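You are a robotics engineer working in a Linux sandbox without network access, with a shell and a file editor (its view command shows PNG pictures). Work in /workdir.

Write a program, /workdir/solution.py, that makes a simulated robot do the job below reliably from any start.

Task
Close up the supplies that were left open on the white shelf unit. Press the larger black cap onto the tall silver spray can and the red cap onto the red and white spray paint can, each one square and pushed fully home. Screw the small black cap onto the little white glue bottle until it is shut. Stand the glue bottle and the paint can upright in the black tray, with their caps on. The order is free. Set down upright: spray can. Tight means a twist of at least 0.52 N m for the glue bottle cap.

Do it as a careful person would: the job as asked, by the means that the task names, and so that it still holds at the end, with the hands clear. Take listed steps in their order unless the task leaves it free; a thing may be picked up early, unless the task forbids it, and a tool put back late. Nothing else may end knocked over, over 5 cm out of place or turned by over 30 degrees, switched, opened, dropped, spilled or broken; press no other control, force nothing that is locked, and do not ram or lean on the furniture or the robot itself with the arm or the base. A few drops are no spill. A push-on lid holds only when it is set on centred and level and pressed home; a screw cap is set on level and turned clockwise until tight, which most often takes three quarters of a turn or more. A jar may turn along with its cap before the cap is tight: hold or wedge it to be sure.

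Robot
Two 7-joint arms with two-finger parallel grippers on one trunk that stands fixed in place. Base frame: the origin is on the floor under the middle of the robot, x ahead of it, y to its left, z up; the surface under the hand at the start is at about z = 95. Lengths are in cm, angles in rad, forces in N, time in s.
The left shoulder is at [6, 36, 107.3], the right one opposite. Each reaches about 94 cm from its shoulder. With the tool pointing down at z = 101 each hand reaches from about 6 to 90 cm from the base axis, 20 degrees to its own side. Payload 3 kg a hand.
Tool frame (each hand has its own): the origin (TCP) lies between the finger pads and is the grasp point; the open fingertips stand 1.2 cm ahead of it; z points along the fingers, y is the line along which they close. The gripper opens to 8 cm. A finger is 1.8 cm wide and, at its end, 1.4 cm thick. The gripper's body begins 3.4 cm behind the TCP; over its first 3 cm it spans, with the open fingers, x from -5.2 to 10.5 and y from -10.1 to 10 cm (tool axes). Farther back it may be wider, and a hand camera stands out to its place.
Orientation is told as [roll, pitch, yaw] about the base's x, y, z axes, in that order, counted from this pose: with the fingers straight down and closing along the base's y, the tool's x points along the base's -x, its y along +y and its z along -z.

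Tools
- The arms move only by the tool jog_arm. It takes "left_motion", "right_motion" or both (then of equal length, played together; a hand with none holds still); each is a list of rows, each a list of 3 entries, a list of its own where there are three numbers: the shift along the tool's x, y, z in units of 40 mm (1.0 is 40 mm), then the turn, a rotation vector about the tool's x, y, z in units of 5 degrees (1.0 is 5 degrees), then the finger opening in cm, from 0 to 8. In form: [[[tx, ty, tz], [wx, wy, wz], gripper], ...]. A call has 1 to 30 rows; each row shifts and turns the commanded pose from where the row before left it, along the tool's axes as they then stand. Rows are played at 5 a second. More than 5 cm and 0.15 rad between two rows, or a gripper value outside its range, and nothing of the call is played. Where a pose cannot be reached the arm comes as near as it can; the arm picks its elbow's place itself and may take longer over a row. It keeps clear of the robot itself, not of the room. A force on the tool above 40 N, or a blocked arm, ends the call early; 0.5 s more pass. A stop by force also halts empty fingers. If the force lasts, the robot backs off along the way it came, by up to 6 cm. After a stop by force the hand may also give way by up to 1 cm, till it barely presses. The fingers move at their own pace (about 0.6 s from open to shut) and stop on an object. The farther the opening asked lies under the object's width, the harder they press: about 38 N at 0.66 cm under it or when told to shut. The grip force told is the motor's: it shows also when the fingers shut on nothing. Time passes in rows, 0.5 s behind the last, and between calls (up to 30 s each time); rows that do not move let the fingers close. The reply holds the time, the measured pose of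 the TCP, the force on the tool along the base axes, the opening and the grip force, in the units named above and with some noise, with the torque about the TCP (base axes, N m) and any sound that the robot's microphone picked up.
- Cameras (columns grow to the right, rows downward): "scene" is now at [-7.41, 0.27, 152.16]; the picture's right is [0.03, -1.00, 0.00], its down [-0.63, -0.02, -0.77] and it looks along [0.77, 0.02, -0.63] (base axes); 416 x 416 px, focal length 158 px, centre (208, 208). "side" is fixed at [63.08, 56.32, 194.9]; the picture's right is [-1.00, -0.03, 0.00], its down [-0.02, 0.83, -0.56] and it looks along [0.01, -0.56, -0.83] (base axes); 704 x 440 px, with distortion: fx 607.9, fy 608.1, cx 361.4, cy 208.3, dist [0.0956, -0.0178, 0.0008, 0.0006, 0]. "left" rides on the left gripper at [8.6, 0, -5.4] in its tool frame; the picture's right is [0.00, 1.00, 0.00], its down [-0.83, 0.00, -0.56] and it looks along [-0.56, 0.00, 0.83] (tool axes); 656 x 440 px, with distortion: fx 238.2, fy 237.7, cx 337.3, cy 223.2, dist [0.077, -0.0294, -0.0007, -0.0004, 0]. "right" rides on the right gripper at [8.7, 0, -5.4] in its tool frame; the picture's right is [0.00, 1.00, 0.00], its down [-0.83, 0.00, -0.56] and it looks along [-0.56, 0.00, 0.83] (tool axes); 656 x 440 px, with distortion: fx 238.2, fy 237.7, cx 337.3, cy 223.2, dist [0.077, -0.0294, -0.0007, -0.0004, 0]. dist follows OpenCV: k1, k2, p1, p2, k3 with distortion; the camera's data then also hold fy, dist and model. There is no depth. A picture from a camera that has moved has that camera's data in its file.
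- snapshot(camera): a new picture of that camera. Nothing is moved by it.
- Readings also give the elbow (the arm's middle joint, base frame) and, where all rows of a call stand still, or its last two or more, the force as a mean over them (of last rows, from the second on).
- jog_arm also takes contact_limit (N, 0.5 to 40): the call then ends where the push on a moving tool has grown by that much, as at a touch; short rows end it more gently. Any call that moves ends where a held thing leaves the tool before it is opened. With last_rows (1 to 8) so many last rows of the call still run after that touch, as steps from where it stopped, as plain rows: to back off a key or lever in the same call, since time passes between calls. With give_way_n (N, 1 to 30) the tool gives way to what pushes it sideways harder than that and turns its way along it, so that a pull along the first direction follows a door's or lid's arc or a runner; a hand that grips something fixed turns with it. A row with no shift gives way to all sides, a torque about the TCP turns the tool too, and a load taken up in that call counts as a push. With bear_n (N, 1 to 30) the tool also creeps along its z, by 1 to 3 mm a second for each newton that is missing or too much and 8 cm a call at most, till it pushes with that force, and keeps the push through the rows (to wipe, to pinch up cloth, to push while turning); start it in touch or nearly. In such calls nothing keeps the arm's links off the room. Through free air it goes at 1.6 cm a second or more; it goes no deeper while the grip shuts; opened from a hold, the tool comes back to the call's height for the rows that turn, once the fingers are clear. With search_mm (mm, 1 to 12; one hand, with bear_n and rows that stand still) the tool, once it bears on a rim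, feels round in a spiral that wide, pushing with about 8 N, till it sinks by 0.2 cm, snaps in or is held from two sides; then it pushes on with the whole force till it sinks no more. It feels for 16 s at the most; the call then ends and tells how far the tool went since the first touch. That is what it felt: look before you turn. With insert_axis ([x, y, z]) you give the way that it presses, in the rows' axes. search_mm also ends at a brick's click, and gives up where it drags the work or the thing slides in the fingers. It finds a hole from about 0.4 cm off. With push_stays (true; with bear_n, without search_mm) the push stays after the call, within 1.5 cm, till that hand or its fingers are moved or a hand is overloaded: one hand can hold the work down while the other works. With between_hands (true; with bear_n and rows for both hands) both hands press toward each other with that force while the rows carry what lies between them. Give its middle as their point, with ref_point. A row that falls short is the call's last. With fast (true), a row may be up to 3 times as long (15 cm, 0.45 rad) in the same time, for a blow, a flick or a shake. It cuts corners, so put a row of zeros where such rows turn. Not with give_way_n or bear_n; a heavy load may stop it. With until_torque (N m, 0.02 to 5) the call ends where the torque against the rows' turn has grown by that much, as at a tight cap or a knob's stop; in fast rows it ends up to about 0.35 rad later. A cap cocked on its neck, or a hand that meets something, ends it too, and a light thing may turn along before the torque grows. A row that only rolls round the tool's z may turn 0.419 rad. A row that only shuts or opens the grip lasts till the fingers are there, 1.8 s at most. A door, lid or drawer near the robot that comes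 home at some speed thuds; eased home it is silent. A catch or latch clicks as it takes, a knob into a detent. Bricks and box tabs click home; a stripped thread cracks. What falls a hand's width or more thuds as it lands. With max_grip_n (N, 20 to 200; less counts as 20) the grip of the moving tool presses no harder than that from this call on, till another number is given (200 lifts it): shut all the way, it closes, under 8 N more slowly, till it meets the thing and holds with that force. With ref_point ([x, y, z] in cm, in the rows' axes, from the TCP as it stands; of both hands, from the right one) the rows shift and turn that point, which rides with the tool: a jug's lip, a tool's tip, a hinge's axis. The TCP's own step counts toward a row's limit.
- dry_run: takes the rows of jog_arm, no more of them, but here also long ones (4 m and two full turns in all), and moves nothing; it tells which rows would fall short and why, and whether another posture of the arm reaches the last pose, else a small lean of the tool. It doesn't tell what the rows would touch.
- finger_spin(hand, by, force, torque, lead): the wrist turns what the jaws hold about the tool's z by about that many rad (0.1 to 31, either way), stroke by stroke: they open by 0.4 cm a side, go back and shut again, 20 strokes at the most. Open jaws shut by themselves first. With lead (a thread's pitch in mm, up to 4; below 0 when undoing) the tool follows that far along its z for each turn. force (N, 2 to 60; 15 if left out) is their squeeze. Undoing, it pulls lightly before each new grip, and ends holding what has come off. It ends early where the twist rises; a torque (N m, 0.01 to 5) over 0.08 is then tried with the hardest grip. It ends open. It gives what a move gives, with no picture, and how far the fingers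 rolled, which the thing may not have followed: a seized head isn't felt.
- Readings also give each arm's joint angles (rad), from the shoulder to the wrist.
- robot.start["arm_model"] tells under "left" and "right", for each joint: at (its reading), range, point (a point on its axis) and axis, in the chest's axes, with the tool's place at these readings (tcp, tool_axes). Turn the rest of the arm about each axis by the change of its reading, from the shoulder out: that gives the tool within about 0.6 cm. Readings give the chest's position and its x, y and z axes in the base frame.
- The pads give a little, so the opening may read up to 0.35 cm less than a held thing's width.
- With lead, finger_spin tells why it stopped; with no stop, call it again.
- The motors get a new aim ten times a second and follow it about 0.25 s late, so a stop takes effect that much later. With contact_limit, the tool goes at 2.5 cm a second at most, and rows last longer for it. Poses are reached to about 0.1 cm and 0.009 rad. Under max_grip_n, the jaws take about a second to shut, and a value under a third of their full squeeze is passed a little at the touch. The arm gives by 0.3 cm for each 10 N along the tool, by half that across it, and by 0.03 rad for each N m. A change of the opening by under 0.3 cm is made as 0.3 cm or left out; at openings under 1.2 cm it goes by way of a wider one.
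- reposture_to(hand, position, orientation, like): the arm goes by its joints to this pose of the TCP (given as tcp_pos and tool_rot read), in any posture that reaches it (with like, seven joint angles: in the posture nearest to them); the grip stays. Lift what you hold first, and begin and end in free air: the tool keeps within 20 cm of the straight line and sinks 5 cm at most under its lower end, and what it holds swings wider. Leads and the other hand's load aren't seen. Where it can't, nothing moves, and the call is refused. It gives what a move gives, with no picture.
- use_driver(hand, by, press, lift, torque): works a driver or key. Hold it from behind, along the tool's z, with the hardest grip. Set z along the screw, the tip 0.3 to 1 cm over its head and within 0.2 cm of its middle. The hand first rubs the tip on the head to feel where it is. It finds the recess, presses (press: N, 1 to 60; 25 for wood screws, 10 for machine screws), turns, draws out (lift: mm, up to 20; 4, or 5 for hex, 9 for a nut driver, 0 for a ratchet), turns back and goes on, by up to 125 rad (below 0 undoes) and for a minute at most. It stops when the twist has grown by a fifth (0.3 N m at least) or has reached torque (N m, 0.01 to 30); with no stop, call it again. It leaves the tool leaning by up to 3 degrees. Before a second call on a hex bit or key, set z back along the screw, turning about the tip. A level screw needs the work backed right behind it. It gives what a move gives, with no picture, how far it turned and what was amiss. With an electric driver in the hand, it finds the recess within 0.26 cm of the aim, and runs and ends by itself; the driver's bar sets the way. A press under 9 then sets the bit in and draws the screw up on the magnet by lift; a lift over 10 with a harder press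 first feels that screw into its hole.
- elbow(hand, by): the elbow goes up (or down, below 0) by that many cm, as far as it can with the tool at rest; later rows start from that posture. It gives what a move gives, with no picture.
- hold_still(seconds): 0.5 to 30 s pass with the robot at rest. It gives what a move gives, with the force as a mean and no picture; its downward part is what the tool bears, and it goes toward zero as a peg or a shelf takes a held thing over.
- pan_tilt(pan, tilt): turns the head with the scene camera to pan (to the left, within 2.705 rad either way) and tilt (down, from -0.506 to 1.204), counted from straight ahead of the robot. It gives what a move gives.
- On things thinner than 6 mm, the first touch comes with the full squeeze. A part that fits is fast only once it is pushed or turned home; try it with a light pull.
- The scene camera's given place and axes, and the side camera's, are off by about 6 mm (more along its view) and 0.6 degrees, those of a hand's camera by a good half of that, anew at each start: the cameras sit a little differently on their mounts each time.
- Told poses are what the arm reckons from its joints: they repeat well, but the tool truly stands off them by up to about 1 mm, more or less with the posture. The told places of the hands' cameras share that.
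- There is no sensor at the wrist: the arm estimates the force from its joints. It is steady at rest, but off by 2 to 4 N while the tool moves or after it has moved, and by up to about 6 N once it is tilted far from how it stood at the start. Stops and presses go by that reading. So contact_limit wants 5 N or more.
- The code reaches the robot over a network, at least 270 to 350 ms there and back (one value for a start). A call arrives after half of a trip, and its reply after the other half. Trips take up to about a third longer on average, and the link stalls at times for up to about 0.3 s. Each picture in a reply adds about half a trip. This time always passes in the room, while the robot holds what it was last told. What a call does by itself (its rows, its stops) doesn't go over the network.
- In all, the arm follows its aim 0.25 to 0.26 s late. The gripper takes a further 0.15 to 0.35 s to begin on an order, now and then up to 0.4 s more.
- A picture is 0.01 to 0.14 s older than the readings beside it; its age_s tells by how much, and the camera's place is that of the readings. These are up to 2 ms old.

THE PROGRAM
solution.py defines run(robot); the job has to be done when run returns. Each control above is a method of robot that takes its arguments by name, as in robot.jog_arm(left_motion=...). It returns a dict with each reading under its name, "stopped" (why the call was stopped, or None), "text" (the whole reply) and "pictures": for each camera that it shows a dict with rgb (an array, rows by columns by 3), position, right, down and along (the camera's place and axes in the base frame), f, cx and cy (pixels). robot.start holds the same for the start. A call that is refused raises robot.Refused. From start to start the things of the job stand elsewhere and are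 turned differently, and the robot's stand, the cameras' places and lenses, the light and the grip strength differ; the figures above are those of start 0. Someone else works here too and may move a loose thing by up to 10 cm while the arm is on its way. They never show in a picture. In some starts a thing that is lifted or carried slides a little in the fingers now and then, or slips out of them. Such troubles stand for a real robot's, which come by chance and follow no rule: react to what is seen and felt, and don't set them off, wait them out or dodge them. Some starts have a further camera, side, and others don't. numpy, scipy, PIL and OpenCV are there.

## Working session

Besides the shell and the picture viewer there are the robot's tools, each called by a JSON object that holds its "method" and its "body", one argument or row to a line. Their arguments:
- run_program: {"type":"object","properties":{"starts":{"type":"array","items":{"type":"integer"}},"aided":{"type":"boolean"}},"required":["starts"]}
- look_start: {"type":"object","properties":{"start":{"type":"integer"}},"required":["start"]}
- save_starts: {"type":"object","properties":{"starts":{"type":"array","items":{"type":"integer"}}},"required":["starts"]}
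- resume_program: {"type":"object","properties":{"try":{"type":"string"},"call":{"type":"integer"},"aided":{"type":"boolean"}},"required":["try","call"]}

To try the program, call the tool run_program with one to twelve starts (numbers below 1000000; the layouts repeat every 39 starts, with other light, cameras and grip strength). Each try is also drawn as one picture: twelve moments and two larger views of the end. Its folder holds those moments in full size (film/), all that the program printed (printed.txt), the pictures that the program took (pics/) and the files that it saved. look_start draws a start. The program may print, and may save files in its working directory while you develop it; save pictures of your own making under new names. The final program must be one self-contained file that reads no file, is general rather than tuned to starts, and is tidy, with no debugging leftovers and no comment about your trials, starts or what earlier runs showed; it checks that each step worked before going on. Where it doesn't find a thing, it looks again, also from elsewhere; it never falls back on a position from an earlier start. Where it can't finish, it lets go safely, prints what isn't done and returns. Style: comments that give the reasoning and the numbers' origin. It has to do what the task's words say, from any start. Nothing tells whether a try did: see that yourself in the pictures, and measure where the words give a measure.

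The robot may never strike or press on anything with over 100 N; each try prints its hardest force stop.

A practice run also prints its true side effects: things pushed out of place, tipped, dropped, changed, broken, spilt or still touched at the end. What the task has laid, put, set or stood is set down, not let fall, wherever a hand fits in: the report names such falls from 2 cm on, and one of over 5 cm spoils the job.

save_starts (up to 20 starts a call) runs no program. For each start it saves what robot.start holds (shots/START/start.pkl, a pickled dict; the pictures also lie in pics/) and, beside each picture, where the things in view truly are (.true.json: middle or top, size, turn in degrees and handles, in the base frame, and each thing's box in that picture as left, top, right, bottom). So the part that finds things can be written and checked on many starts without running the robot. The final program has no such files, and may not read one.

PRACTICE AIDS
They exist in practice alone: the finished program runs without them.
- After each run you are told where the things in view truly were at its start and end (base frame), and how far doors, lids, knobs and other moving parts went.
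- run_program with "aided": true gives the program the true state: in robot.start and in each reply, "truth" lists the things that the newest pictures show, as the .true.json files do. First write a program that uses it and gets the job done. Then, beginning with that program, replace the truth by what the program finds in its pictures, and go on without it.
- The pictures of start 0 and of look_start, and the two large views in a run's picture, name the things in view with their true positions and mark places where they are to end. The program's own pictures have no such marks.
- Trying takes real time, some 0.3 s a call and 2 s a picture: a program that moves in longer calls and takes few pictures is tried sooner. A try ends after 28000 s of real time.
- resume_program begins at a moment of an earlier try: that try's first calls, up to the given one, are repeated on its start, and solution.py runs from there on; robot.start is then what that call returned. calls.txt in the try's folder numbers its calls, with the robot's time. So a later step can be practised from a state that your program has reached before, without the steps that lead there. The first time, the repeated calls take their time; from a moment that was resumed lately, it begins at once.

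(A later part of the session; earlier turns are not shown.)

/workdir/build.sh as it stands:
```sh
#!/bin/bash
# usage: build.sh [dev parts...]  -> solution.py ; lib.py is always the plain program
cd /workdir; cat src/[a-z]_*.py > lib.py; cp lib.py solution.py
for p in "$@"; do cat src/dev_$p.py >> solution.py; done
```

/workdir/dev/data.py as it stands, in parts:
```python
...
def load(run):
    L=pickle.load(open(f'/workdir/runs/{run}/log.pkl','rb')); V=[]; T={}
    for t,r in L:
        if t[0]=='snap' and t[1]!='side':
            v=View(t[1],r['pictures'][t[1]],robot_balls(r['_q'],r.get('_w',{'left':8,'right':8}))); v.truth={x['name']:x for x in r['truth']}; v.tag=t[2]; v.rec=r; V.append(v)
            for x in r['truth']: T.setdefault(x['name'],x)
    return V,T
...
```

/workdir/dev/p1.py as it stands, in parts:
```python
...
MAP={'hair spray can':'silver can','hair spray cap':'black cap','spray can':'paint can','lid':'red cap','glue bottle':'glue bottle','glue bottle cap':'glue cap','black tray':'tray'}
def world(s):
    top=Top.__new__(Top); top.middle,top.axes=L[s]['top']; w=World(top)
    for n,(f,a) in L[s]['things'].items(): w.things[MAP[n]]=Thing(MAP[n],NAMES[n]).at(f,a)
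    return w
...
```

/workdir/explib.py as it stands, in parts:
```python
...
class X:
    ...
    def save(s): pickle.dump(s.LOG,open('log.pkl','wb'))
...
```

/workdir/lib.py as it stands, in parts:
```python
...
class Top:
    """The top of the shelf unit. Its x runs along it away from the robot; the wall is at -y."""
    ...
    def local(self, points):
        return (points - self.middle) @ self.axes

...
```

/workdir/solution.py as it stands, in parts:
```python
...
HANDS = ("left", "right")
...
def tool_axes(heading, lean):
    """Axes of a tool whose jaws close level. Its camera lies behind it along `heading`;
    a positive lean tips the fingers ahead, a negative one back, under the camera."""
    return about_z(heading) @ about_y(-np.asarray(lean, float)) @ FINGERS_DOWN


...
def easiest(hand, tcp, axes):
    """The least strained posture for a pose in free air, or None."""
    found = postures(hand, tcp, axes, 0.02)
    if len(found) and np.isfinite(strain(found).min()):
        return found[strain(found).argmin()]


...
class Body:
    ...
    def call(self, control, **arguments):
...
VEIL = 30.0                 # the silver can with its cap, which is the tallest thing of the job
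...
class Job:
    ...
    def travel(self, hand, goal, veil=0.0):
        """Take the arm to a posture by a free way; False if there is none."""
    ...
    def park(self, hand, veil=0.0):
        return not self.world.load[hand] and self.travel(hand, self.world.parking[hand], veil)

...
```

{"method": "run_program", "body": {
  "starts": [212,213,214,215,216,217,218,219,220,221,222,223],
  "aided": false
}}

```text
start 212: the program ran to its end; ended at 580 s after 222 calls; force stops 0; side effects: none; picture: runs/027_start212/film.png
truly, at the start (base frame, cm): hair spray can middle [64.1, 23.1, 108.1], turned 179.0 degrees; spray can middle [49.1, 12.5, 103.9], turned 12.0 degrees; glue bottle middle [69.5, -9.8, 100.3], turned -30.0 degrees; black tray middle [81.1, 8.3, 98.5], turned -43.0 degrees; hair spray button middle [64.1, 23.1, 122.5], slid to -0.0 (shut 0.0, open 0.4); glue bottle cap middle [49.2, -10.2, 95.8], turned -45.0 degrees; lid middle [42.1, 2.5, 97.6], turned -45.0 degrees; hair spray cap middle [57.0, 17.4, 97.2], turned -45.0 degrees
truly, at the end (base frame, cm): hair spray can middle [64.2, 23.0, 108.1], turned 179.0 degrees; spray can middle [76.0, 2.9, 104.3], turned -3.0 degrees; glue bottle middle [78.9, 10.1, 100.7], turned 136.0 degrees; black tray middle [81.1, 8.3, 98.5], turned -43.0 degrees; hanging socket bar middle [52.7, 75.3, 124.5], turned -105.0 degrees; delta printer plug middle [49.9, 76.0, 115.9], turned -105.0 degrees; hair spray cap middle [64.2, 23.0, 123.0], turned -30.0 degrees
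truly, parts that move: hair spray button slides from 0 (shut) to 4 (open) mm: -0 at the start, -0 to -0 on the way, -0 at the end; scrap crusher front roller turns from 0 (shut) to 360 (open) degrees: -0 at the start, -0 to -0 on the way, -0 at the end
The glue cap has taken a twist of 0.76 N m.
Done.

start 213: the program ran to its end; ended at 535 s after 219 calls; force stops 0; side effects: none; picture: runs/027_start213/film.png
truly, at the start (base frame, cm): hair spray can middle [73.0, -13.6, 108.1], turned -87.0 degrees; spray can middle [75.8, -41.5, 103.9], turned -146.0 degrees; glue bottle middle [64.4, -23.7, 100.3], turned -158.0 degrees; black tray middle [92.7, -24.9, 98.5], turned 131.0 degrees; hair spray button middle [73.0, -13.6, 122.5], slid to -0.0 (shut 0.0, open 0.4); lid middle [47.0, -20.9, 97.6], turned -45.0 degrees
truly, at the end (base frame, cm): hair spray can middle [73.1, -13.6, 108.1], turned -87.0 degrees; spray can middle [82.5, -28.1, 104.3], turned -131.0 degrees; glue bottle middle [90.4, -30.8, 100.7], turned -36.0 degrees; black tray middle [92.7, -24.9, 98.5], turned 131.0 degrees; hanging socket bar middle [52.6, 47.0, 124.6], turned -104.0 degrees; delta printer plug middle [49.8, 47.7, 116.0], turned -104.0 degrees
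truly, parts that move: hair spray button slides from 0 (shut) to 4 (open) mm: -0 at the start, -0 to -0 on the way, -0 at the end
The glue cap has taken a twist of 0.75 N m.
Done.

start 214: the program ran to its end; ended at 681 s after 249 calls; force stops 0; side effects: none; picture: runs/027_start214/film.png
truly, at the start (base frame, cm): hair spray can middle [56.4, 21.7, 108.1], turned 9.0 degrees; spray can middle [52.5, -8.0, 103.9], turned -13.0 degrees; glue bottle middle [81.2, -27.7, 100.3], turned 73.0 degrees; black tray middle [80.9, -5.2, 98.5], turned -135.0 degrees; hair spray button middle [56.4, 21.7, 122.5], slid to -0.0 (shut 0.0, open 0.4); lid middle [51.1, 11.5, 97.6], turned -45.0 degrees
truly, at the end (base frame, cm): hair spray can middle [56.4, 21.8, 108.2], turned 7.0 degrees; spray can middle [74.5, -1.4, 104.3], turned -13.0 degrees; glue bottle middle [82.8, -10.8, 100.7], turned -96.0 degrees; black tray middle [80.9, -5.2, 98.5], turned -135.0 degrees; hair spray cap middle [56.4, 21.8, 123.0], turned -32.0 degrees; hair spray button middle [56.4, 21.8, 122.5], slid to -0.0 (shut 0.0, open 0.4); hanging socket bar middle [56.3, 78.8, 124.5], turned -105.0 degrees; delta printer plug middle [53.5, 79.5, 115.9], turned -105.0 degrees
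truly, parts that move: hair spray button slides from 0 (shut) to 4 (open) mm: -0 at the start, -0 to -0 on the way, -0 at the end
Looking again: there is no free way to the bottle for the second hand
The glue cap has taken a twist of 0.68 N m.
Done.

start 215: the program ran to its end; ended at 613 s after 245 calls; force stops 0; side effects: none; picture: runs/027_start215/film.png
truly, at the start (base frame, cm): hair spray can middle [81.8, 13.6, 108.1], turned -13.0 degrees; spray can middle [74.2, 7.3, 103.9], turned -126.0 degrees; glue bottle middle [72.1, -5.9, 100.3], turned -127.0 degrees; black tray middle [87.3, -13.0, 98.5], turned -49.0 degrees; lid middle [43.9, -5.7, 97.6], turned -45.0 degrees; hair spray button middle [81.8, 13.6, 122.5], slid to -0.0 (shut 0.0, open 0.4); glue bottle cap middle [51.0, -18.5, 95.8], turned -45.0 degrees
truly, at the end (base frame, cm): hair spray can middle [81.8, 13.6, 108.2], turned -13.0 degrees; spray can middle [84.4, -12.9, 104.3], turned -140.0 degrees; glue bottle middle [82.7, -20.4, 100.7], turned -66.0 degrees; black tray middle [87.3, -13.0, 98.5], turned -49.0 degrees
truly, parts that move: hair spray button slides from 0 (shut) to 4 (open) mm: -0 at the start, -0 to -0 on the way, -0 at the end
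The glue cap has taken a twist of 0.75 N m.
Done.

start 216: the program ran to its end; ended at 593 s after 243 calls; force stops 0; side effects: none; picture: runs/027_start216/film.png
truly, at the start (base frame, cm): hair spray can middle [65.8, 23.1, 108.1], turned 91.0 degrees; spray can middle [47.9, 13.9, 103.9], turned 91.0 degrees; glue bottle middle [46.7, -17.3, 100.3], turned 166.0 degrees; black tray middle [85.6, 4.0, 98.5], turned 66.0 degrees; hair spray button middle [65.8, 23.1, 122.5], slid to -0.0 (shut 0.0, open 0.4)
truly, at the end (base frame, cm): hair spray can middle [65.9, 23.0, 108.2], turned 91.0 degrees; spray can middle [80.0, 9.0, 104.3], turned 77.0 degrees; glue bottle middle [81.9, 2.7, 100.7], turned -111.0 degrees; black tray middle [85.6, 4.0, 98.5], turned 66.0 degrees; hanging socket bar middle [52.7, 75.3, 124.5], turned -105.0 degrees; delta printer plug middle [49.9, 76.0, 115.9], turned -105.0 degrees
truly, parts that move: hair spray button slides from 0 (shut) to 4 (open) mm: -0 at the start, -0 to -0 on the way, -0 at the end; scrap crusher rear roller turns from 0 (shut) to 360 (open) degrees: -0 at the start, -0 to -0 on the way, -0 at the end
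The glue cap has taken a twist of 0.76 N m.
Done.

start 217: the program ran to its end; ended at 520 s after 213 calls; force stops 0; side effects: none; picture: runs/027_start217/film.png
truly, at the start (base frame, cm): hair spray can middle [61.6, 26.1, 108.1], turned 99.0 degrees; spray can middle [45.9, 4.5, 103.9], turned 37.0 degrees; glue bottle middle [57.3, -25.2, 100.3], turned 80.0 degrees; black tray middle [73.2, -4.2, 98.5], turned 99.0 degrees; hair spray button middle [61.6, 26.1, 122.5], slid to -0.0 (shut 0.0, open 0.4); hair spray cap middle [49.1, 18.8, 97.2], turned -45.0 degrees; lid middle [34.2, 4.0, 97.6], turned -45.0 degrees
truly, at the end (base frame, cm): hair spray can middle [61.6, 26.2, 108.2], turned 99.0 degrees; spray can middle [76.0, -5.8, 104.3], turned 22.0 degrees; glue bottle middle [67.5, -2.6, 100.7], turned 180.0 degrees; black tray middle [73.2, -4.2, 98.5], turned 99.0 degrees; hanging socket bar middle [52.7, 75.3, 124.5], turned -105.0 degrees; hair spray cap middle [61.6, 26.2, 123.0], turned -2.0 degrees; hair spray button middle [61.6, 26.2, 122.5], slid to -0.0 (shut 0.0, open 0.4)
truly, parts that move: hair spray button slides from 0 (shut) to 4 (open) mm: -0 at the start, -0 to -0 on the way, -0 at the end
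The glue cap has taken a twist of 0.70 N m.
Done.

start 218: the program ran to its end; ended at 595 s after 236 calls; force stops 0; side effects: none; picture: runs/027_start218/film.png
truly, at the start (base frame, cm): hair spray can middle [58.3, 0.7, 108.1], turned -145.0 degrees; spray can middle [61.5, -16.5, 103.9], turned -4.0 degrees; glue bottle middle [71.6, -37.2, 100.3], turned -93.0 degrees; black tray middle [97.1, -16.7, 98.5], turned 153.0 degrees; hair spray button middle [58.3, 0.7, 122.5], slid to -0.0 (shut 0.0, open 0.4); hair spray cap middle [66.5, -5.7, 97.2], turned -45.0 degrees
truly, at the end (base frame, cm): hair spray can middle [58.2, 0.8, 108.1], turned -145.0 degrees; spray can middle [94.2, -17.7, 104.3], turned 26.0 degrees; glue bottle middle [95.8, -25.0, 100.7], turned 54.0 degrees; black tray middle [97.1, -16.7, 98.5], turned 153.0 degrees; hanging socket bar middle [59.8, 61.2, 124.5], turned -105.0 degrees; delta printer plug middle [57.0, 61.9, 115.9], turned -105.0 degrees
truly, parts that move: hair spray button slides from 0 (shut) to 4 (open) mm: -0 at the start, -0 to -0 on the way, -0 at the end
The glue cap has taken a twist of 0.73 N m.
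Done.

start 219: the program ran to its end; ended at 566 s after 216 calls; force stops 0; side effects: none; picture: runs/027_start219/film.png
truly, at the start (base frame, cm): hair spray can middle [68.8, 26.7, 108.1], turned -4.0 degrees; spray can middle [57.8, 13.9, 103.9], turned 51.0 degrees; glue bottle middle [47.2, -9.2, 100.3], turned -110.0 degrees; black tray middle [88.1, 7.4, 98.5], turned 20.0 degrees; hair spray button middle [68.8, 26.7, 122.5], slid to -0.0 (shut 0.0, open 0.4)
truly, at the end (base frame, cm): hair spray can middle [68.8, 26.7, 108.2], turned -4.0 degrees; spray can middle [83.6, 13.3, 104.3], turned 6.0 degrees; glue bottle middle [88.4, -1.2, 100.7], turned 108.0 degrees; black tray middle [88.1, 7.4, 98.5], turned 20.0 degrees; hanging socket bar middle [52.7, 75.3, 124.5], turned -105.0 degrees; delta printer plug middle [49.9, 76.0, 115.9], turned -105.0 degrees
truly, parts that move: hair spray button slides from 0 (shut) to 4 (open) mm: -0 at the start, -0 to -0 on the way, -0 at the end
The glue cap has taken a twist of 0.71 N m.
Done.

start 220: the program ran to its end; ended at 572 s after 220 calls; force stops 0; side effects: none; picture: runs/027_start220/film.png
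truly, at the start (base frame, cm): hair spray can middle [79.6, 30.1, 108.1], turned -45.0 degrees; spray can middle [55.9, 23.1, 103.9], turned -113.0 degrees; glue bottle middle [54.7, -19.0, 100.3], turned -60.0 degrees; black tray middle [87.3, -5.9, 98.5], turned 125.0 degrees; hair spray button middle [79.6, 30.1, 122.5], slid to -0.0 (shut 0.0, open 0.4); lid middle [51.3, 11.7, 97.6], turned -45.0 degrees; glue bottle cap middle [58.4, -1.0, 95.8], turned -45.0 degrees
truly, at the end (base frame, cm): hair spray can middle [79.6, 30.1, 108.1], turned -45.0 degrees; spray can middle [86.0, -4.1, 104.3], turned -143.0 degrees; glue bottle middle [82.3, -12.6, 100.7], turned 98.0 degrees; black tray middle [87.3, -5.9, 98.5], turned 125.0 degrees; hanging socket bar middle [52.7, 75.3, 124.5], turned -105.0 degrees; delta printer plug middle [49.9, 76.0, 115.9], turned -105.0 degrees
truly, parts that move: hair spray button slides from 0 (shut) to 4 (open) mm: -0 at the start, -0 to -0 on the way, -0 at the end
The glue cap has taken a twist of 0.97 N m.
Done.

start 221: the program ran to its end; ended at 557 s after 217 calls; force stops 0; side effects: none; picture: runs/027_start221/film.png
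truly, at the start (base frame, cm): hair spray can middle [72.6, 2.8, 108.1], turned 43.0 degrees; spray can middle [50.1, -6.6, 103.9], turned -57.0 degrees; glue bottle middle [70.4, -25.0, 100.3], turned 2.0 degrees; black tray middle [97.7, -17.1, 98.5], turned 68.0 degrees; lid middle [48.5, -17.4, 97.6], turned -45.0 degrees; glue bottle cap middle [55.6, -30.1, 95.8], turned -45.0 degrees
truly, at the end (base frame, cm): hair spray can middle [72.6, 2.9, 108.2], turned 43.0 degrees; spray can middle [87.1, -17.3, 104.3], turned -56.0 degrees; glue bottle middle [91.1, -11.4, 100.7], turned 94.0 degrees; black tray middle [97.7, -17.1, 98.5], turned 68.0 degrees; hanging socket bar middle [59.8, 61.2, 124.5], turned -105.0 degrees
truly, parts that move: hair spray button slides from 0 (shut) to 4 (open) mm: -0 at the start, -0 to -0 on the way, -0 at the end
The glue cap has taken a twist of 0.71 N m.
Done.

start 222: the program ran to its end; ended at 577 s after 218 calls; force stops 0; side effects: none; picture: runs/027_start222/film.png
truly, at the start (base frame, cm): hair spray can middle [67.8, 13.1, 108.1], turned -67.0 degrees; spray can middle [46.2, -7.8, 103.9], turned 135.0 degrees; glue bottle middle [74.0, -29.2, 100.3], turned 78.0 degrees; black tray middle [87.0, -3.2, 98.5], turned -22.0 degrees; hair spray button middle [67.8, 13.1, 122.5], slid to -0.0 (shut 0.0, open 0.4)
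truly, at the end (base frame, cm): hair spray can middle [67.8, 13.1, 108.1], turned -67.0 degrees; spray can middle [79.4, -10.5, 104.3], turned 135.0 degrees; glue bottle middle [83.5, -4.8, 100.7], turned -131.0 degrees; black tray middle [87.0, -3.2, 98.5], turned -23.0 degrees; hanging socket bar middle [52.7, 75.3, 124.5], turned -105.0 degrees
truly, parts that move: hair spray button slides from 0 (shut) to 4 (open) mm: -0 at the start, -0 to -0 on the way, -0 at the end
The glue cap has taken a twist of 0.73 N m.
Done.

start 223: the program ran to its end; ended at 621 s after 245 calls; force stops 0; side effects: none; picture: runs/027_start223/film.png
truly, at the start (base frame, cm): hair spray can middle [69.6, 12.8, 108.1], turned -24.0 degrees; spray can middle [58.1, -8.0, 103.9], turned -127.0 degrees; glue bottle middle [81.0, -30.6, 100.3], turned -79.0 degrees; black tray middle [94.8, -8.6, 98.5], turned 79.0 degrees; hair spray button middle [69.6, 12.8, 122.5], slid to -0.0 (shut 0.0, open 0.4)
truly, at the end (base frame, cm): hair spray can middle [69.6, 12.8, 108.1], turned -25.0 degrees; spray can middle [87.2, -9.4, 104.3], turned -126.0 degrees; glue bottle middle [84.9, -1.0, 100.7], turned 106.0 degrees; black tray middle [94.8, -8.6, 98.5], turned 79.0 degrees; hanging socket bar middle [56.2, 71.8, 124.5], turned -105.0 degrees; delta printer plug middle [53.4, 72.5, 115.9], turned -105.0 degrees
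truly, parts that move: hair spray button slides from 0 (shut) to 4 (open) mm: -0 at the start, -0 to -0 on the way, -0 at the end
The glue cap has taken a twist of 1.01 N m.
Done.
```

```bash
cd /workdir; python3 - <<'EOF'
import sys,glob,json; sys.path.insert(0,'dev'); sys.path.insert(0,'.')
from p1 import *
seen=0
for s in range(39):
    w=world(s); found={}
    for f in glob.glob(f'shots/{s}/**/*.true.json',recursive=True):
        j=json.load(open(f)); j=j if isinstance(j,list) else next(v for v in j.values() if isinstance(v,list))
        for t in j:
            if t['name'] not in MAP and 'button' not in t['name']: found[t['name']]=t
    for n,t in found.items():
        if 'socket' in n or 'plug' in n:
            if seen<2: print(t); seen+=1
            if 'socket' in n: print(s,t['centre'],t.get('turn'),'local',w.top.local(np.array(t['centre'])).round(0),end=' | ')
EOF
```

```text
(no output)
```

View /workdir/runs/027_start213/film.png

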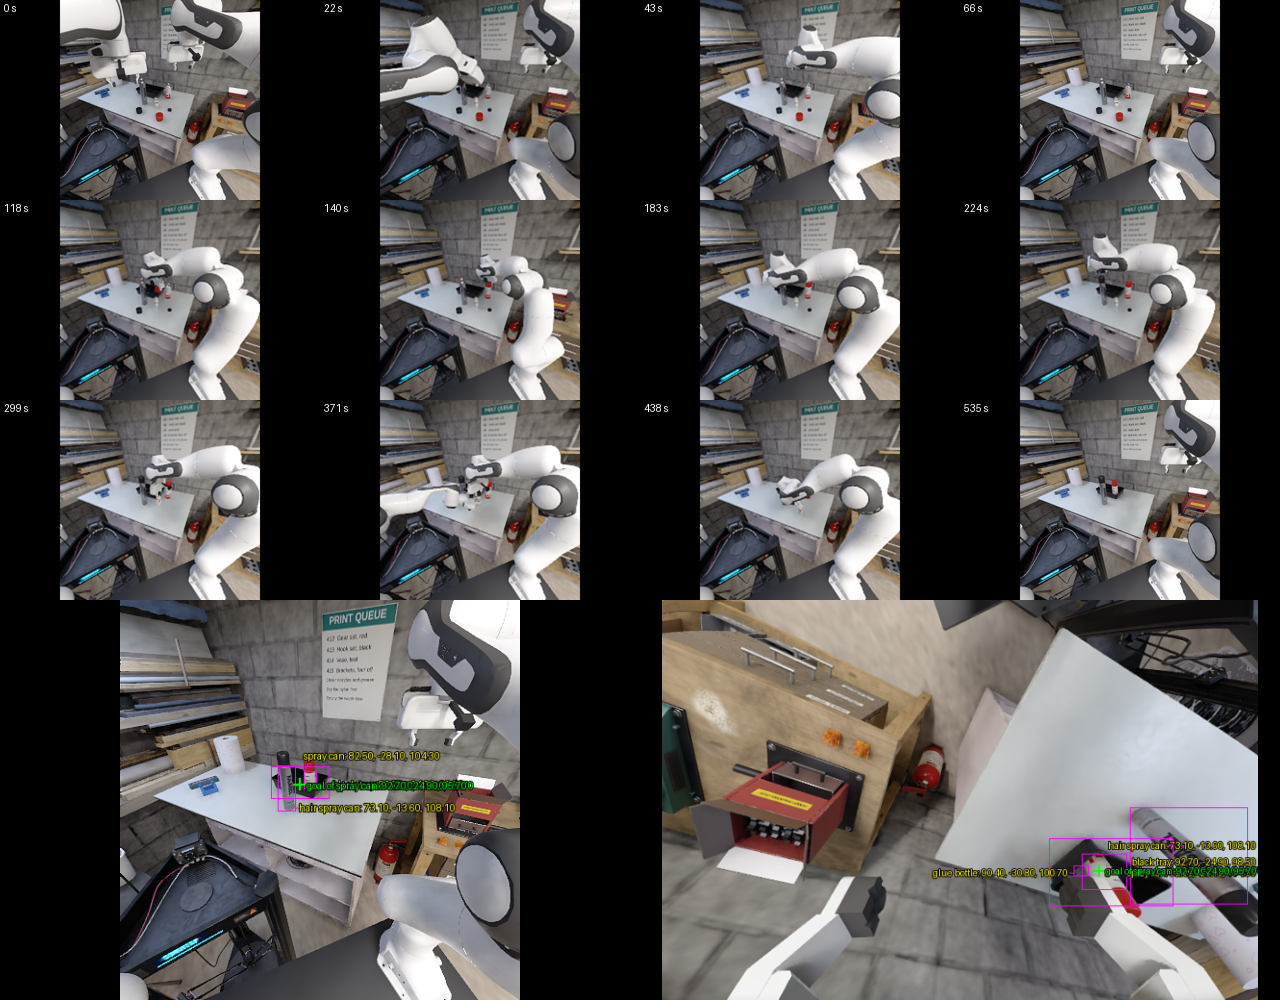

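```bash
cd /workdir && cat > dev/bar1.py <<'EOF'
from p1 import *
import collections,os
first=True
for f in sorted(glob.glob('runs/02[0-5]_*/log.pkl')):
    try: D=pickle.load(open(f,'rb'))
    except Exception as e: continue
    run=f.split('/')[1]; seq=[]
    for s in D['snaps']:
        for t in s['truth'] or []:
            if t['name'] not in MAP and 'button' not in t['name'] and 'socket' in t['name']:
                if first: print(t); first=False
                e=(tuple(t['centre']),t.get('turn',t.get('yaw')),t.get('tilt'))
                if not seq or seq[-1][1]!=e: seq.append((s['n'],e))
    if seq and D['top']:
        top=Top.__new__(Top); top.middle,top.axes=D['top']
        print(run,top.local(np.array(seq[0][1][0])).round(0),len(seq),seq[:4] if len(seq)>1 else seq[0][1][0])
EOF
python3 dev/bar1.py | cut -c1-330 | head -60
```

```text
{'name': 'hanging socket bar', 'centre': [52.7, 75.3, 124.5], 'size': [5.2, 25.0, 3.9], 'yaw': -105.0, 'tilt': 93, 'foot_top_z': [111.9, 137.1]}
020_start10 [11. 67. 30.] 1 (52.7, 75.3, 124.5)
020_start11 [10. 67. 30.] 1 (52.7, 75.3, 124.5)
020_start12 [ 9. 66. 30.] 1 (52.7, 75.3, 124.5)
020_start13 [10. 66. 30.] 1 (52.7, 75.3, 124.5)
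020_start15 [10. 66. 30.] 1 (52.7, 75.3, 124.5)
020_start2 [10. 66. 30.] 1 (59.8, 75.3, 124.5)
020_start22 [10. 66. 30.] 1 (52.7, 75.3, 124.5)
020_start5 [10. 66. 30.] 1 (52.7, 75.3, 124.5)
020_start6 [10. 66. 30.] 1 (59.8, 75.3, 124.5)
020_start7 [10. 66. 30.] 1 (52.7, 75.3, 124.5)
020_start9 [10. 65. 30.] 1 (59.8, 75.3, 124.5)
021_start10 [11. 67. 30.] 1 (52.7, 75.3, 124.5)
021_start12 [ 9. 66. 30.] 1 (52.7, 75.3, 124.5)
021_start5 [10. 66. 30.] 1 (52.7, 75.3, 124.5)
021_start6 [10. 66. 30.] 1 (59.8, 75.3, 124.5)
021_start7 [10. 66. 30.] 1 (52.7, 75.3, 124.5)
022_start16 [10. 66. 30.] 1 (56.3, 71.8, 124.5)
022_start17 [10. 66. 30.] 1 (52.7, 75.3, 124.5)
022_start18 [10. 67. 30.] 3 [(17, ((52.7, 47.0, 124.5), -105.0, 93)), (79, ((52.7, 46.8, 124.6), -104.0, 93)), (415, ((53.4, 46.8, 124.6), -104.0, 94))]
022_start20 [10. 66. 30.] 1 (52.7, 75.3, 124.5)
022_start21 [10. 67. 30.] 1 (52.7, 75.3, 124.5)
022_start23 [10. 67. 30.] 1 (59.8, 61.2, 124.5)
022_start24 [10. 67. 30.] 1 (52.7, 75.3, 124.5)
022_start27 [10. 67. 30.] 1 (52.7, 75.3, 124.5)
022_start28 [10. 66. 30.] 1 (56.3, 71.8, 124.5)
022_start30 [10. 67. 30.] 1 (52.7, 75.3, 124.5)
022_start31 [10. 66. 30.] 1 (52.7, 75.3, 124.5)
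022_start33 [12. 66. 30.] 1 (52.7, 75.3, 124.5)
023_start16 [10. 66. 30.] 1 (56.3, 71.8, 124.5)
023_start18 [10. 67. 30.] 7 [(17, ((52.7, 47.0, 124.5), -105.0, 93)), (53, ((59.2, 40.6, 125.0), -104.0, 98)), (65, ((52.8, 46.9, 124.6), -104.0, 93)), (129, ((58.5, 41.2, 124.9), -104.0, 97))]
023_start19 [11. 66. 30.] 1 (56.3, 78.8, 124.5)
023_start25 [10. 66. 30.] 1 (52.7, 75.3, 124.5)
023_start26 [10. 66. 30.] 1 (59.8, 61.2, 124.5)
023_start27 [10. 67. 30.] 1 (52.7, 75.3, 124.5)
023_start30 [10. 67. 30.] 1 (52.7, 75.3, 124.5)
023_start34 [10. 66. 30.] 1 (52.7, 75.3, 124.5)
023_start35 [10. 66. 30.] 1 (52.7, 75.3, 124.5)
023_start36 [10. 66. 30.] 1 (56.3, 71.8, 124.5)
023_start37 [12. 66. 30.] 1 (56.3, 71.8, 124.5)
023_start38 [10. 66. 30.] 3 [(17, ((52.7, 47.0, 124.5), -105.0, 93)), (156, ((55.8, 43.8, 124.7), -108.0, 95)), (170, ((53.1, 46.6, 124.6), -105.0, 94))]
025_start10 [11. 67. 30.] 1 (52.7, 75.3, 124.5)
025_start12 [ 9. 66. 30.] 1 (52.7, 75.3, 124.5)
025_start20 [10. 66. 30.] 1 (52.7, 75.3, 124.5)
025_start25 [10. 66. 30.] 1 (52.7, 75.3, 124.5)
025_start26 [10. 66. 30.] 1 (59.8, 61.2, 124.5)
025_start3 [10. 66. 30.] 1 (52.7, 75.3, 124.5)
025_start34 [10. 66. 30.] 1 (52.7, 75.3, 124.5)
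025_start35 [10. 66. 30.] 1 (52.7, 75.3, 124.5)
025_start5 [10. 66. 30.] 1 (52.7, 75.3, 124.5)
025_start7 [10. 66. 30.] 1 (52.7, 75.3, 124.5)
025_start9 [10. 65. 30.] 1 (59.8, 75.3, 124.5)
```

```bash
cd /workdir; ls shots/18 shots/18/pics 2>/dev/null | head -20; cat > dev/bar2.py <<'EOF'
from p1 import *
from PIL import Image
ims=[]
for run in ('023_start18','023_start38'):
    D=pickle.load(open(f'runs/{run}/log.pkl','rb'))
    for s in D['snaps']:
        for t in s['truth'] or []:
            if 'socket' in t['name']: print(run,s['n'],s['camera'],t['centre'],t['tilt'],s['pose']['left'][0].round(0)); ims.append(np.array(Image.fromarray(np.asarray(s['picture']['rgb'])).resize((656,440))))
print(len(ims))
ims=ims[:2]+ims[len(ims)//2:][:2]+ims[-2:]
Image.fromarray(np.vstack([np.hstack(ims[k:k+2]) for k in (0,2,4)])).save('v/bar.png')
EOF
python3 dev/bar2.py | head -40
```

```text
shots/18:
pics
start.pkl

shots/18/pics:
000_left.json
000_left.png
000_left.true.json
000_right.json
000_right.png
000_right.true.json
000_scene.json
000_scene.png
000_scene.true.json
000_side.json
000_side.png
000_side.true.json
023_start18 17 right [52.7, 47.0, 124.5] 93 [ 30.  48. 138.]
023_start18 19 right [52.7, 47.0, 124.5] 93 [ 30.  48. 138.]
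023_start18 21 right [52.7, 47.0, 124.5] 93 [ 30.  48. 138.]
023_start18 26 right [52.7, 47.0, 124.5] 93 [ 30.  48. 138.]
023_start18 28 scene [52.7, 47.0, 124.5] 93 [ 30.  48. 138.]
023_start18 53 right [59.2, 40.6, 125.0] 98 [ 30.  48. 138.]
023_start18 65 right [52.8, 46.9, 124.6] 93 [ 30.  48. 138.]
023_start18 67 right [52.8, 46.9, 124.6] 93 [ 30.  48. 138.]
023_start18 85 right [52.8, 46.9, 124.6] 93 [ 30.  48. 138.]
023_start18 87 right [52.8, 46.9, 124.6] 93 [ 30.  48. 138.]
023_start18 89 right [52.8, 46.9, 124.6] 93 [ 30.  48. 138.]
023_start18 94 right [52.8, 46.9, 124.6] 93 [ 30.  48. 138.]
023_start18 96 scene [52.8, 46.9, 124.6] 93 [ 30.  48. 138.]
023_start18 129 right [58.5, 41.2, 124.9] 97 [ 30.  48. 138.]
023_start18 142 right [52.6, 47.0, 124.6] 93 [ 30.  48. 138.]
023_start18 159 right [52.6, 47.0, 124.6] 93 [ 30.  48. 138.]
023_start18 165 right [52.6, 47.0, 124.6] 93 [ 30.  48. 138.]
023_start18 182 right [52.6, 47.0, 124.6] 93 [ 30.  48. 138.]
023_start18 194 right [52.6, 47.0, 124.6] 93 [ 30.  48. 138.]
023_start18 200 right [52.6, 47.0, 124.6] 93 [ 30.  48. 138.]
023_start18 219 right [52.6, 47.0, 124.6] 93 [ 30.  48. 138.]
023_start18 229 right [52.6, 47.0, 124.6] 93 [ 30.  48. 138.]
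023_start18 235 right [52.6, 47.0, 124.6] 93 [ 30.  48. 138.]
023_start18 248 right [52.6, 47.0, 124.6] 93 [ 30.  48. 138.]
023_start18 252 right [52.6, 47.0, 124.6] 93 [ 30.  48. 138.]
023_start18 257 right [52.6, 47.0, 124.6] 93 [ 30.  48. 138.]
023_start18 270 right [52.6, 47.0, 124.6] 93 [ 30.  48. 138.]
023_start18 279 right [52.6, 47.0, 124.6] 93 [ 30.  48. 138.]
023_start18 285 right [52.6, 47.0, 124.6] 93 [ 30.  48. 138.]
023_start18 294 right [52.6, 47.0, 124.6] 93 [ 30.  48. 138.]
023_start18 351 right [61.7, 38.2, 125.3] 99 [ 30.  48. 138.]
023_start18 364 right [53.2, 46.6, 124.6] 94 [ 30.  48. 138.]
023_start18 368 right [53.2, 46.6, 124.6] 94 [ 30.  48. 138.]
023_start18 374 right [53.2, 46.6, 124.6] 94 [ 30.  48. 138.]
023_start18 386 right [53.2, 46.6, 124.6] 94 [ 30.  48. 138.]
023_start38 17 right [52.7, 47.0, 124.5] 93 [ 30.  48. 138.]
023_start38 19 right [52.7, 47.0, 124.5] 93 [ 30.  48. 138.]
023_start38 21 right [52.7, 47.0, 124.5] 93 [ 30.  48. 138.]
023_start38 26 right [52.7, 47.0, 124.5] 93 [ 30.  48. 138.]
023_start38 28 scene [52.7, 47.0, 124.5] 93 [ 30.  48. 138.]
```

View /workdir/v/bar.png

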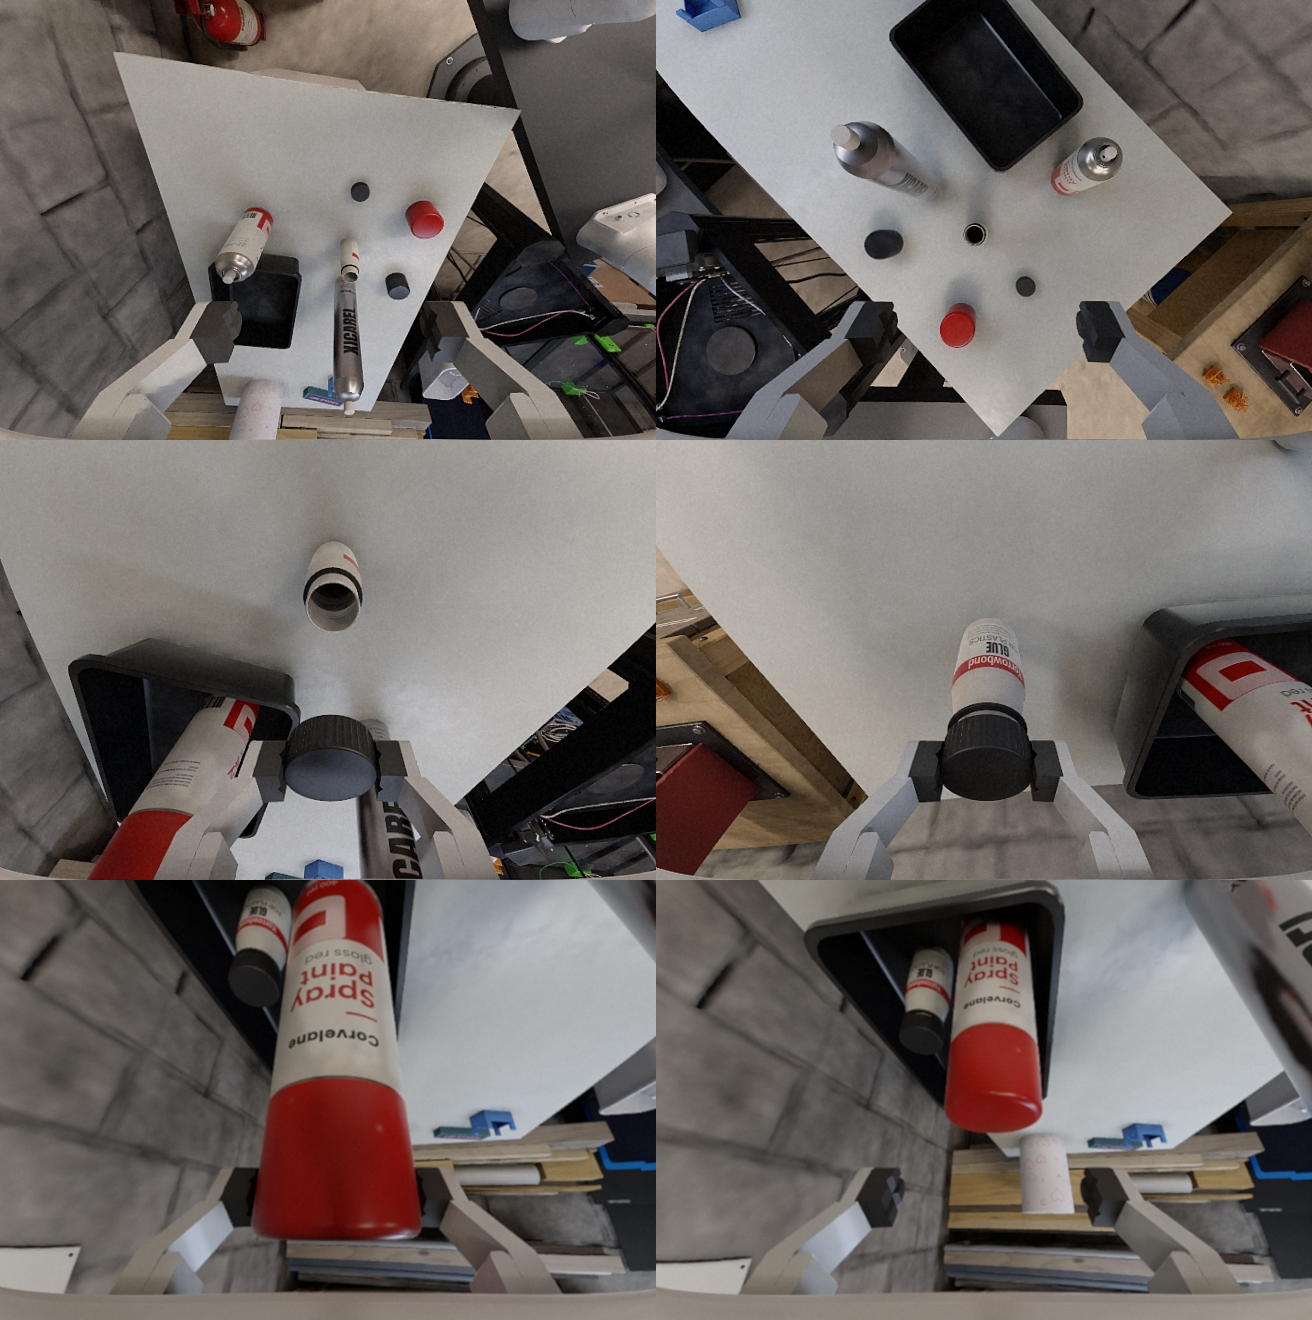

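```bash
cd /workdir && for r in 023_start18 023_start38 022_start18; do echo == $r; grep -n "^#[0-9]* \(rep\|jog\) l" runs/$r/log.txt | cut -d: -f2 | awk '{printf "%s %s %s %s%s%s; ", $1,$2,$4,$5,$6,$7} END {print ""}' | cut -c1-1300; done; grep "^#\(4[5-9]\|5[0-3]\|12[4-9]\|34[5-9]\|35[01]\) " runs/023_start18/log.txt | cut -c1-130
```

```text
== 023_start18
#2 rep t3.9 p[33.05,-14.55,133.96]; #4 rep t7.2 p[40.02,-15.25,131.77]; #5 rep t9.7 p[46.4,-14.68,130.76]; #6 rep t12.2 p[51.85,-13.13,131.45]; #7 rep t14.6 p[56.13,-10.64,134.01]; #9 rep t17.9 p[48.44,-11.17,132.15]; #10 rep t20.1 p[42.34,-3.21,139.99]; #11 rep t21.8 p[32.19,-7.27,133.95]; #13 rep t26.2 p[51.35,1.04,133.95]; #15 rep t30.2 p[29.95,48.02,137.98]; #29 jog t81.2 p[29.99,47.99,138.01]; #30 rep t86.4 p[56.01,23.7,128.48]; #31 rep t89.3 p[46.93,-20.88,106.42]; #33 jog t94.6 p[46.84,-20.96,98.94]; #34 jog t97.1 p[46.84,-20.98,98.98]; #35 jog t99.0 p[46.8,-20.97,102.38]; #37 rep t105.0 p[50.36,-17.92,116.03]; #38 rep t108.4 p[59.6,-6.66,137.96]; #49 jog t128.9 p[59.58,-6.61,137.96]; #50 jog t131.2 p[59.66,0.85,138.0]; #51 rep t136.7 p[29.97,48.01,137.98]; #69 rep t168.4 p[45.92,22.95,139.13]; #70 rep t171.4 p[33.19,-14.43,134.04]; #72 rep t174.9 p[40.22,-15.17,131.68]; #73 rep t178.2 p[46.4,-14.73,130.63]; #74 rep t180.7 p[51.87,-13.18,131.39]; #75 rep t183.1 p[56.03,-10.74,134.05]; #77 rep t186.8 p[48.46,-11.21,131.98]; #78 rep t189.1 p[42.27,-3.22,139.97]; #79 rep t190.7 p[32.19,-7.29,134.05]; #81 rep t195.5 p[51.35,1.0,133.97]; #83 rep t200.2 p[29.97,47.99,138.01]; #97 jog t242.2 p[29.99,47.98,138.0]; #98 rep t246.6 p[56.58,25.47,128.56]; #99 rep t248.8 p[51.31,-17.62
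== 023_start38
#2 rep t3.6 p[33.07,-14.52,134.03]; #4 rep t7.0 p[40.11,-15.24,131.72]; #5 rep t9.5 p[46.48,-14.7,130.71]; #6 rep t12.0 p[51.83,-13.16,131.38]; #7 rep t14.4 p[56.01,-10.71,133.99]; #9 rep t17.7 p[48.46,-11.34,131.9]; #10 rep t19.7 p[42.27,-3.19,139.94]; #11 rep t21.3 p[32.12,-7.34,134.04]; #13 rep t25.8 p[51.33,1.02,133.97]; #15 rep t29.8 p[29.96,48.04,137.92]; #106 jog t269.2 p[29.99,48.01,137.98]; #107 rep t274.4 p[57.33,20.18,118.31]; #108 rep t276.8 p[55.22,-12.13,109.33]; #109 jog t279.1 p[50.01,-17.44,108.14]; #110 jog t280.1 p[49.99,-17.45,108.08]; #111 jog t282.5 p[49.98,-17.44,108.09]; #151 jog t348.8 p[50.07,-17.43,108.04]; #152 jog t351.1 p[55.22,-12.21,109.35]; #153 rep t356.1 p[57.36,20.17,118.25]; #154 rep t358.5 p[29.97,48.01,137.92]; 
== 022_start18
#2 rep t4.7 p[33.05,-14.4,133.98]; #4 rep t8.9 p[39.96,-15.17,131.69]; #5 rep t11.3 p[46.38,-14.71,130.61]; #6 rep t13.8 p[51.85,-13.14,131.33]; #7 rep t16.3 p[56.11,-10.64,134.01]; #9 rep t19.6 p[48.47,-11.26,131.95]; #10 rep t21.9 p[42.32,-3.22,139.89]; #11 rep t23.5 p[32.2,-7.35,133.96]; #13 rep t28.0 p[51.32,1.04,133.98]; #15 rep t32.1 p[29.95,47.99,137.99]; #29 jog t83.0 p[29.98,47.99,138.02]; #30 rep t87.5 p[56.11,23.57,128.5]; #31 rep t89.7 p[46.83,-20.98,106.4]; #33 jog t94.2 p[46.86,-20.87,98.95]; #34 jog t96.7 p[46.85,-20.88,98.96]; #35 jog t99.0 p[46.91,-20.83,102.41]; #37 rep t105.0 p[50.34,-17.91,116.15]; #38 rep t108.2 p[59.56,-6.61,138.07]; #44 rep t122.3 p[46.91,-9.01,121.23]; #45 rep t124.3 p[48.99,-15.5,102.47]; #47 jog t126.9 p[48.98,-15.61,101.18]; #48 jog t128.0 p[48.87,-15.59,102.34]; #49 jog t129.6 p[48.94,-15.6,101.99]; #50 jog t131.1 p[48.93,-15.58,101.78]; #51 jog t132.6 p[48.93,-15.61,101.46]; #52 jog t134.0 p[49.08,-15.53,101.25]; #53 jog t135.5 p[48.96,-15.51,101.17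]; #54 jog t136.9 p[49.0,-15.59,101.15]; #55 jog t138.0 p[48.93,-15.6,101.17]; #56 jog t140.3 p[48.91,-15.62,101.18]; #57 jog t142.6 p[48.94,-15.55,108.41]; #59 rep t146.5 p[44.0,-9.62,117.35]; #60 rep t148.2 p[48.95,-15.53,118.44]; #64 rep t157.0 p[33.05,-14.49,134.01]; #66 rep t160.7 p[40
#45 jog r t121.9 p[59.52, -9.33, 137.94] F[1.3, -2.2, 0.7] Tz0.22,0.09 w7.99,0.3
#46 jog r t123.0 p[59.64, -9.35, 138.03] F[1.0, -2.0, 0.9] Tz0.15,0.08 w7.99,0.0
#47 jog r t124.1 p[59.53, -9.35, 138.05] F[0.8, -1.6, 1.2] Tz0.21,0.12 w7.99,0.1
#48 jog r t127.1 p[59.54, -9.35, 138.01] F[0.8, -1.6, 1.0] Tz0.21,0.11 w6.29,18.6
#49 jog l t128.9 p[59.58, -6.61, 137.96] F[-1.7, -2.0, 1.9] Tz0.1,0.21 w7.96,0.0 <red cap in hand [-0.15, 0.0, 1.45]t90>
#50 jog l t131.2 p[59.66, 0.85, 138.0] F[-1.5, -0.6, 2.9] Tz0.02,0.27 w7.96,0.1
#51 rep l t136.7 p[29.97, 48.01, 137.98] F[1.5, 0.2, -2.0] Tz-0.03,0.1 w7.96,0.1
#52 rep r t139.7 p[51.09, -17.69, 102.42] F[-0.2, -0.2, 0.0] Tz0.1,-0.04 w5.92,17.9
#53 snap right
#124 jog r t300.7 p[59.6, -9.45, 138.0] F[0.5, -3.1, 1.9] Tz0.18,0.17 w6.36,17.1
#125 jog l t302.4 p[59.59, -6.64, 137.98] F[-3.1, -0.6, 2.1] Tz0.16,0.22 w7.99,0.0
#126 jog l t304.6 p[59.54, 0.84, 137.97] F[-2.0, -0.9, 2.6] Tz-0.02,0.2 w7.99,0.0
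#127 rep l t310.2 p[29.96, 47.95, 138.01] F[-1.2, -0.9, 0.4] Tz0.1,0.41 w7.99,0.1
#128 rep r t313.3 p[51.04, -17.75, 102.42] F[0.1, -1.2, 1.3] Tz0.1,-0.07 w5.92,16.4
#129 snap right
#345 jog l t779.2 p[50.73, -17.94, 114.54] F[-0.7, -1.0, 1.3] Tz0.04,0.01 w5.81,0.0
#346 jog l t781.4 p[54.37, -11.64, 115.91] F[-0.8, -2.4, 1.5] Tz-0.3,0.0 w5.81,0.0
#347 rep l t785.0 p[56.63, 0.35, 107.56] F[-1.6, -0.8, 0.5] Tz0.02,0.06 w5.81,0.1
#348 rep l t786.7 p[58.05, 19.34, 112.31] F[-0.1, 0.3, 1.3] Tz-0.03,0.05 w5.81,0.0
#349 rep l t789.1 p[29.95, 48.02, 138.01] F[-1.5, -1.5, -0.6] Tz0.05,0.06 w5.81,0.1
#350 rep r t790.9 p[51.06, -17.75, 109.76] F[-0.4, -1.0, 0.2] Tz0.03,0.02 w3.63,31.8
#351 snap right
```

```bash
cd /workdir && cat src/dev_x3.py; sed -n 1,400p dev/tables.json | head -c 300; python3 - <<'EOF'
import sys; sys.path.insert(0,'dev'); sys.path.insert(0,'.')
from p1 import *
print()
for s in range(39):
    w=world(s); p=w.top.middle+w.top.axes@[10.3,66.3,0]; print(s,p[:2].round(0),round(np.degrees(np.arctan2(w.top.axes[1,0],w.top.axes[0,0]))),end=' | ')
EOF
```

```text
def run(robot):
    b=Body(robot); h='right'; o='left'; b.opening={h:0.,o:0.}
    def yaws():
        T={t['name']:t for t in b.readings.get('truth',[])}
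        c,t=T.get('glue bottle cap'),T.get('glue bottle')
        hy=np.degrees(np.arctan2(*b.pose(h)[1][1::-1,0]))
        return np.array([c['yaw'] if c else np.nan,t['yaw'] if t else np.nan,hy]),(t['tilt'] if t else -1)
    def tw(): return f"{b.reading(h,'torque')[2]*100:.0f}/{-b.reading(o,'torque')[2]*100:.0f}"
    w=lambda a:(a+180)%360-180
    b.jog(h,turn=2.0*UP,rest=1); b.fingers(h,5.35); b.jog(h,turn=-2.1*UP); b.jog(h,turn=.1*UP,rest=2); b.fingers(h,0)
    y0,_=yaws(); print('y0',y0,tw())
    for k in range(22):
        b.jog(h,turn=(0.1 if k<4 else .05)*UP,rest=2); a=tw(); y,t=yaws(); d=-w(y-y0); more=''
        if k in (8,12,16):
            for _ in range(3): b.jog(h,rest=1); more+=' '+tw()
        print(f"hand{d[2]:.0f} thread{d[0]-d[1]:.0f} body{d[1]:.0f} t{t} T{a}{more} w{b.width(h)},{b.width(o)}")
{"0": [91.76776695296638, 21.466251762801363, 45.0], "1": [91.21833589867477, 21.492311087597244, 46.0], "2": [98.83883476483186, 21.466251762801363, 45.0], "3": [91.76776695296638, 21.466251762801363, 45.0], "4": [92.47487373415292, 20.759144981614817, 45.0], "5": [91.76776695296638, 21.46625176280
0 [52. 76.] 45 | 1 [52. 76.] 45 | 2 [59. 76.] 45 | 3 [52. 76.] 45 | 4 [53. 75.] 45 | 5 [52. 76.] 45 | 6 [59. 76.] 45 | 7 [52. 76.] 45 | 8 [52. 76.] 45 | 9 [59. 76.] 45 | 10 [52. 74.] 45 | 11 [53. 75.] 45 | 12 [53. 76.] 45 | 13 [52. 76.] 45 | 14 [51. 55.] 46 | 15 [52. 76.] 45 | 16 [56. 72.] 45 | 17 [52. 76.] 45 | 18 [53. 47.] 45 | 19 [55. 79.] 45 | 20 [52. 76.] 45 | 21 [53. 75.] 45 | 22 [52. 76.] 45 | 23 [60. 61.] 45 | 24 [53. 75.] 45 | 25 [52. 76.] 45 | 26 [59. 62.] 45 | 27 [53. 75.] 45 | 28 [56. 72.] 45 | 29 [92. 11.] 0 | 30 [53. 75.] 45 | 31 [52. 76.] 45 | 32 [52. 76.] 45 | 33 [52. 74.] 46 | 34 [52. 76.] 45 | 35 [52. 76.] 45 | 36 [56. 72.] 45 | 37 [55. 71.] 46 | 38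 [52. 47.] 45 | 
```

```bash
cd /workdir && cp solution.py runs/solution_027.py && cat > src/dev_x4.py <<'EOF'


def run(robot):
    import pickle
    job=Job(robot); b=job.body; out=[]
    for h in HANDS: job.park(h,VEIL)
    def snap(c):
        r=b.call('snapshot',camera=c); out.append(dict(camera=c,picture=r['pictures'][c],truth=r.get('truth')))
    w=job.world
    bar=w.top.middle+w.top.axes@[10.3,66.3,25]
    # hands drawn back so that the head sees past them
    for pan in (1.3,.65,0,-.65,-1.3):
        b.call('pan_tilt',pan=pan,tilt=.25); snap('scene')
    for h,p in (('right',[40,-10,136]),('left',[30,15,140])):
        p=np.array(p,float); d=bar-p; hd=np.arctan2(d[1],d[0])
        q=easiest(h,p,tool_axes(hd,np.radians(45)))
        if q is not None and job.travel(h,q,VEIL): snap(h)
        job.park(h,VEIL)
    pickle.dump(dict(snaps=out,top=(w.top.middle,w.top.axes)),open('look.pkl','wb'))
EOF
./build.sh x4
```

```text
(no output)
```

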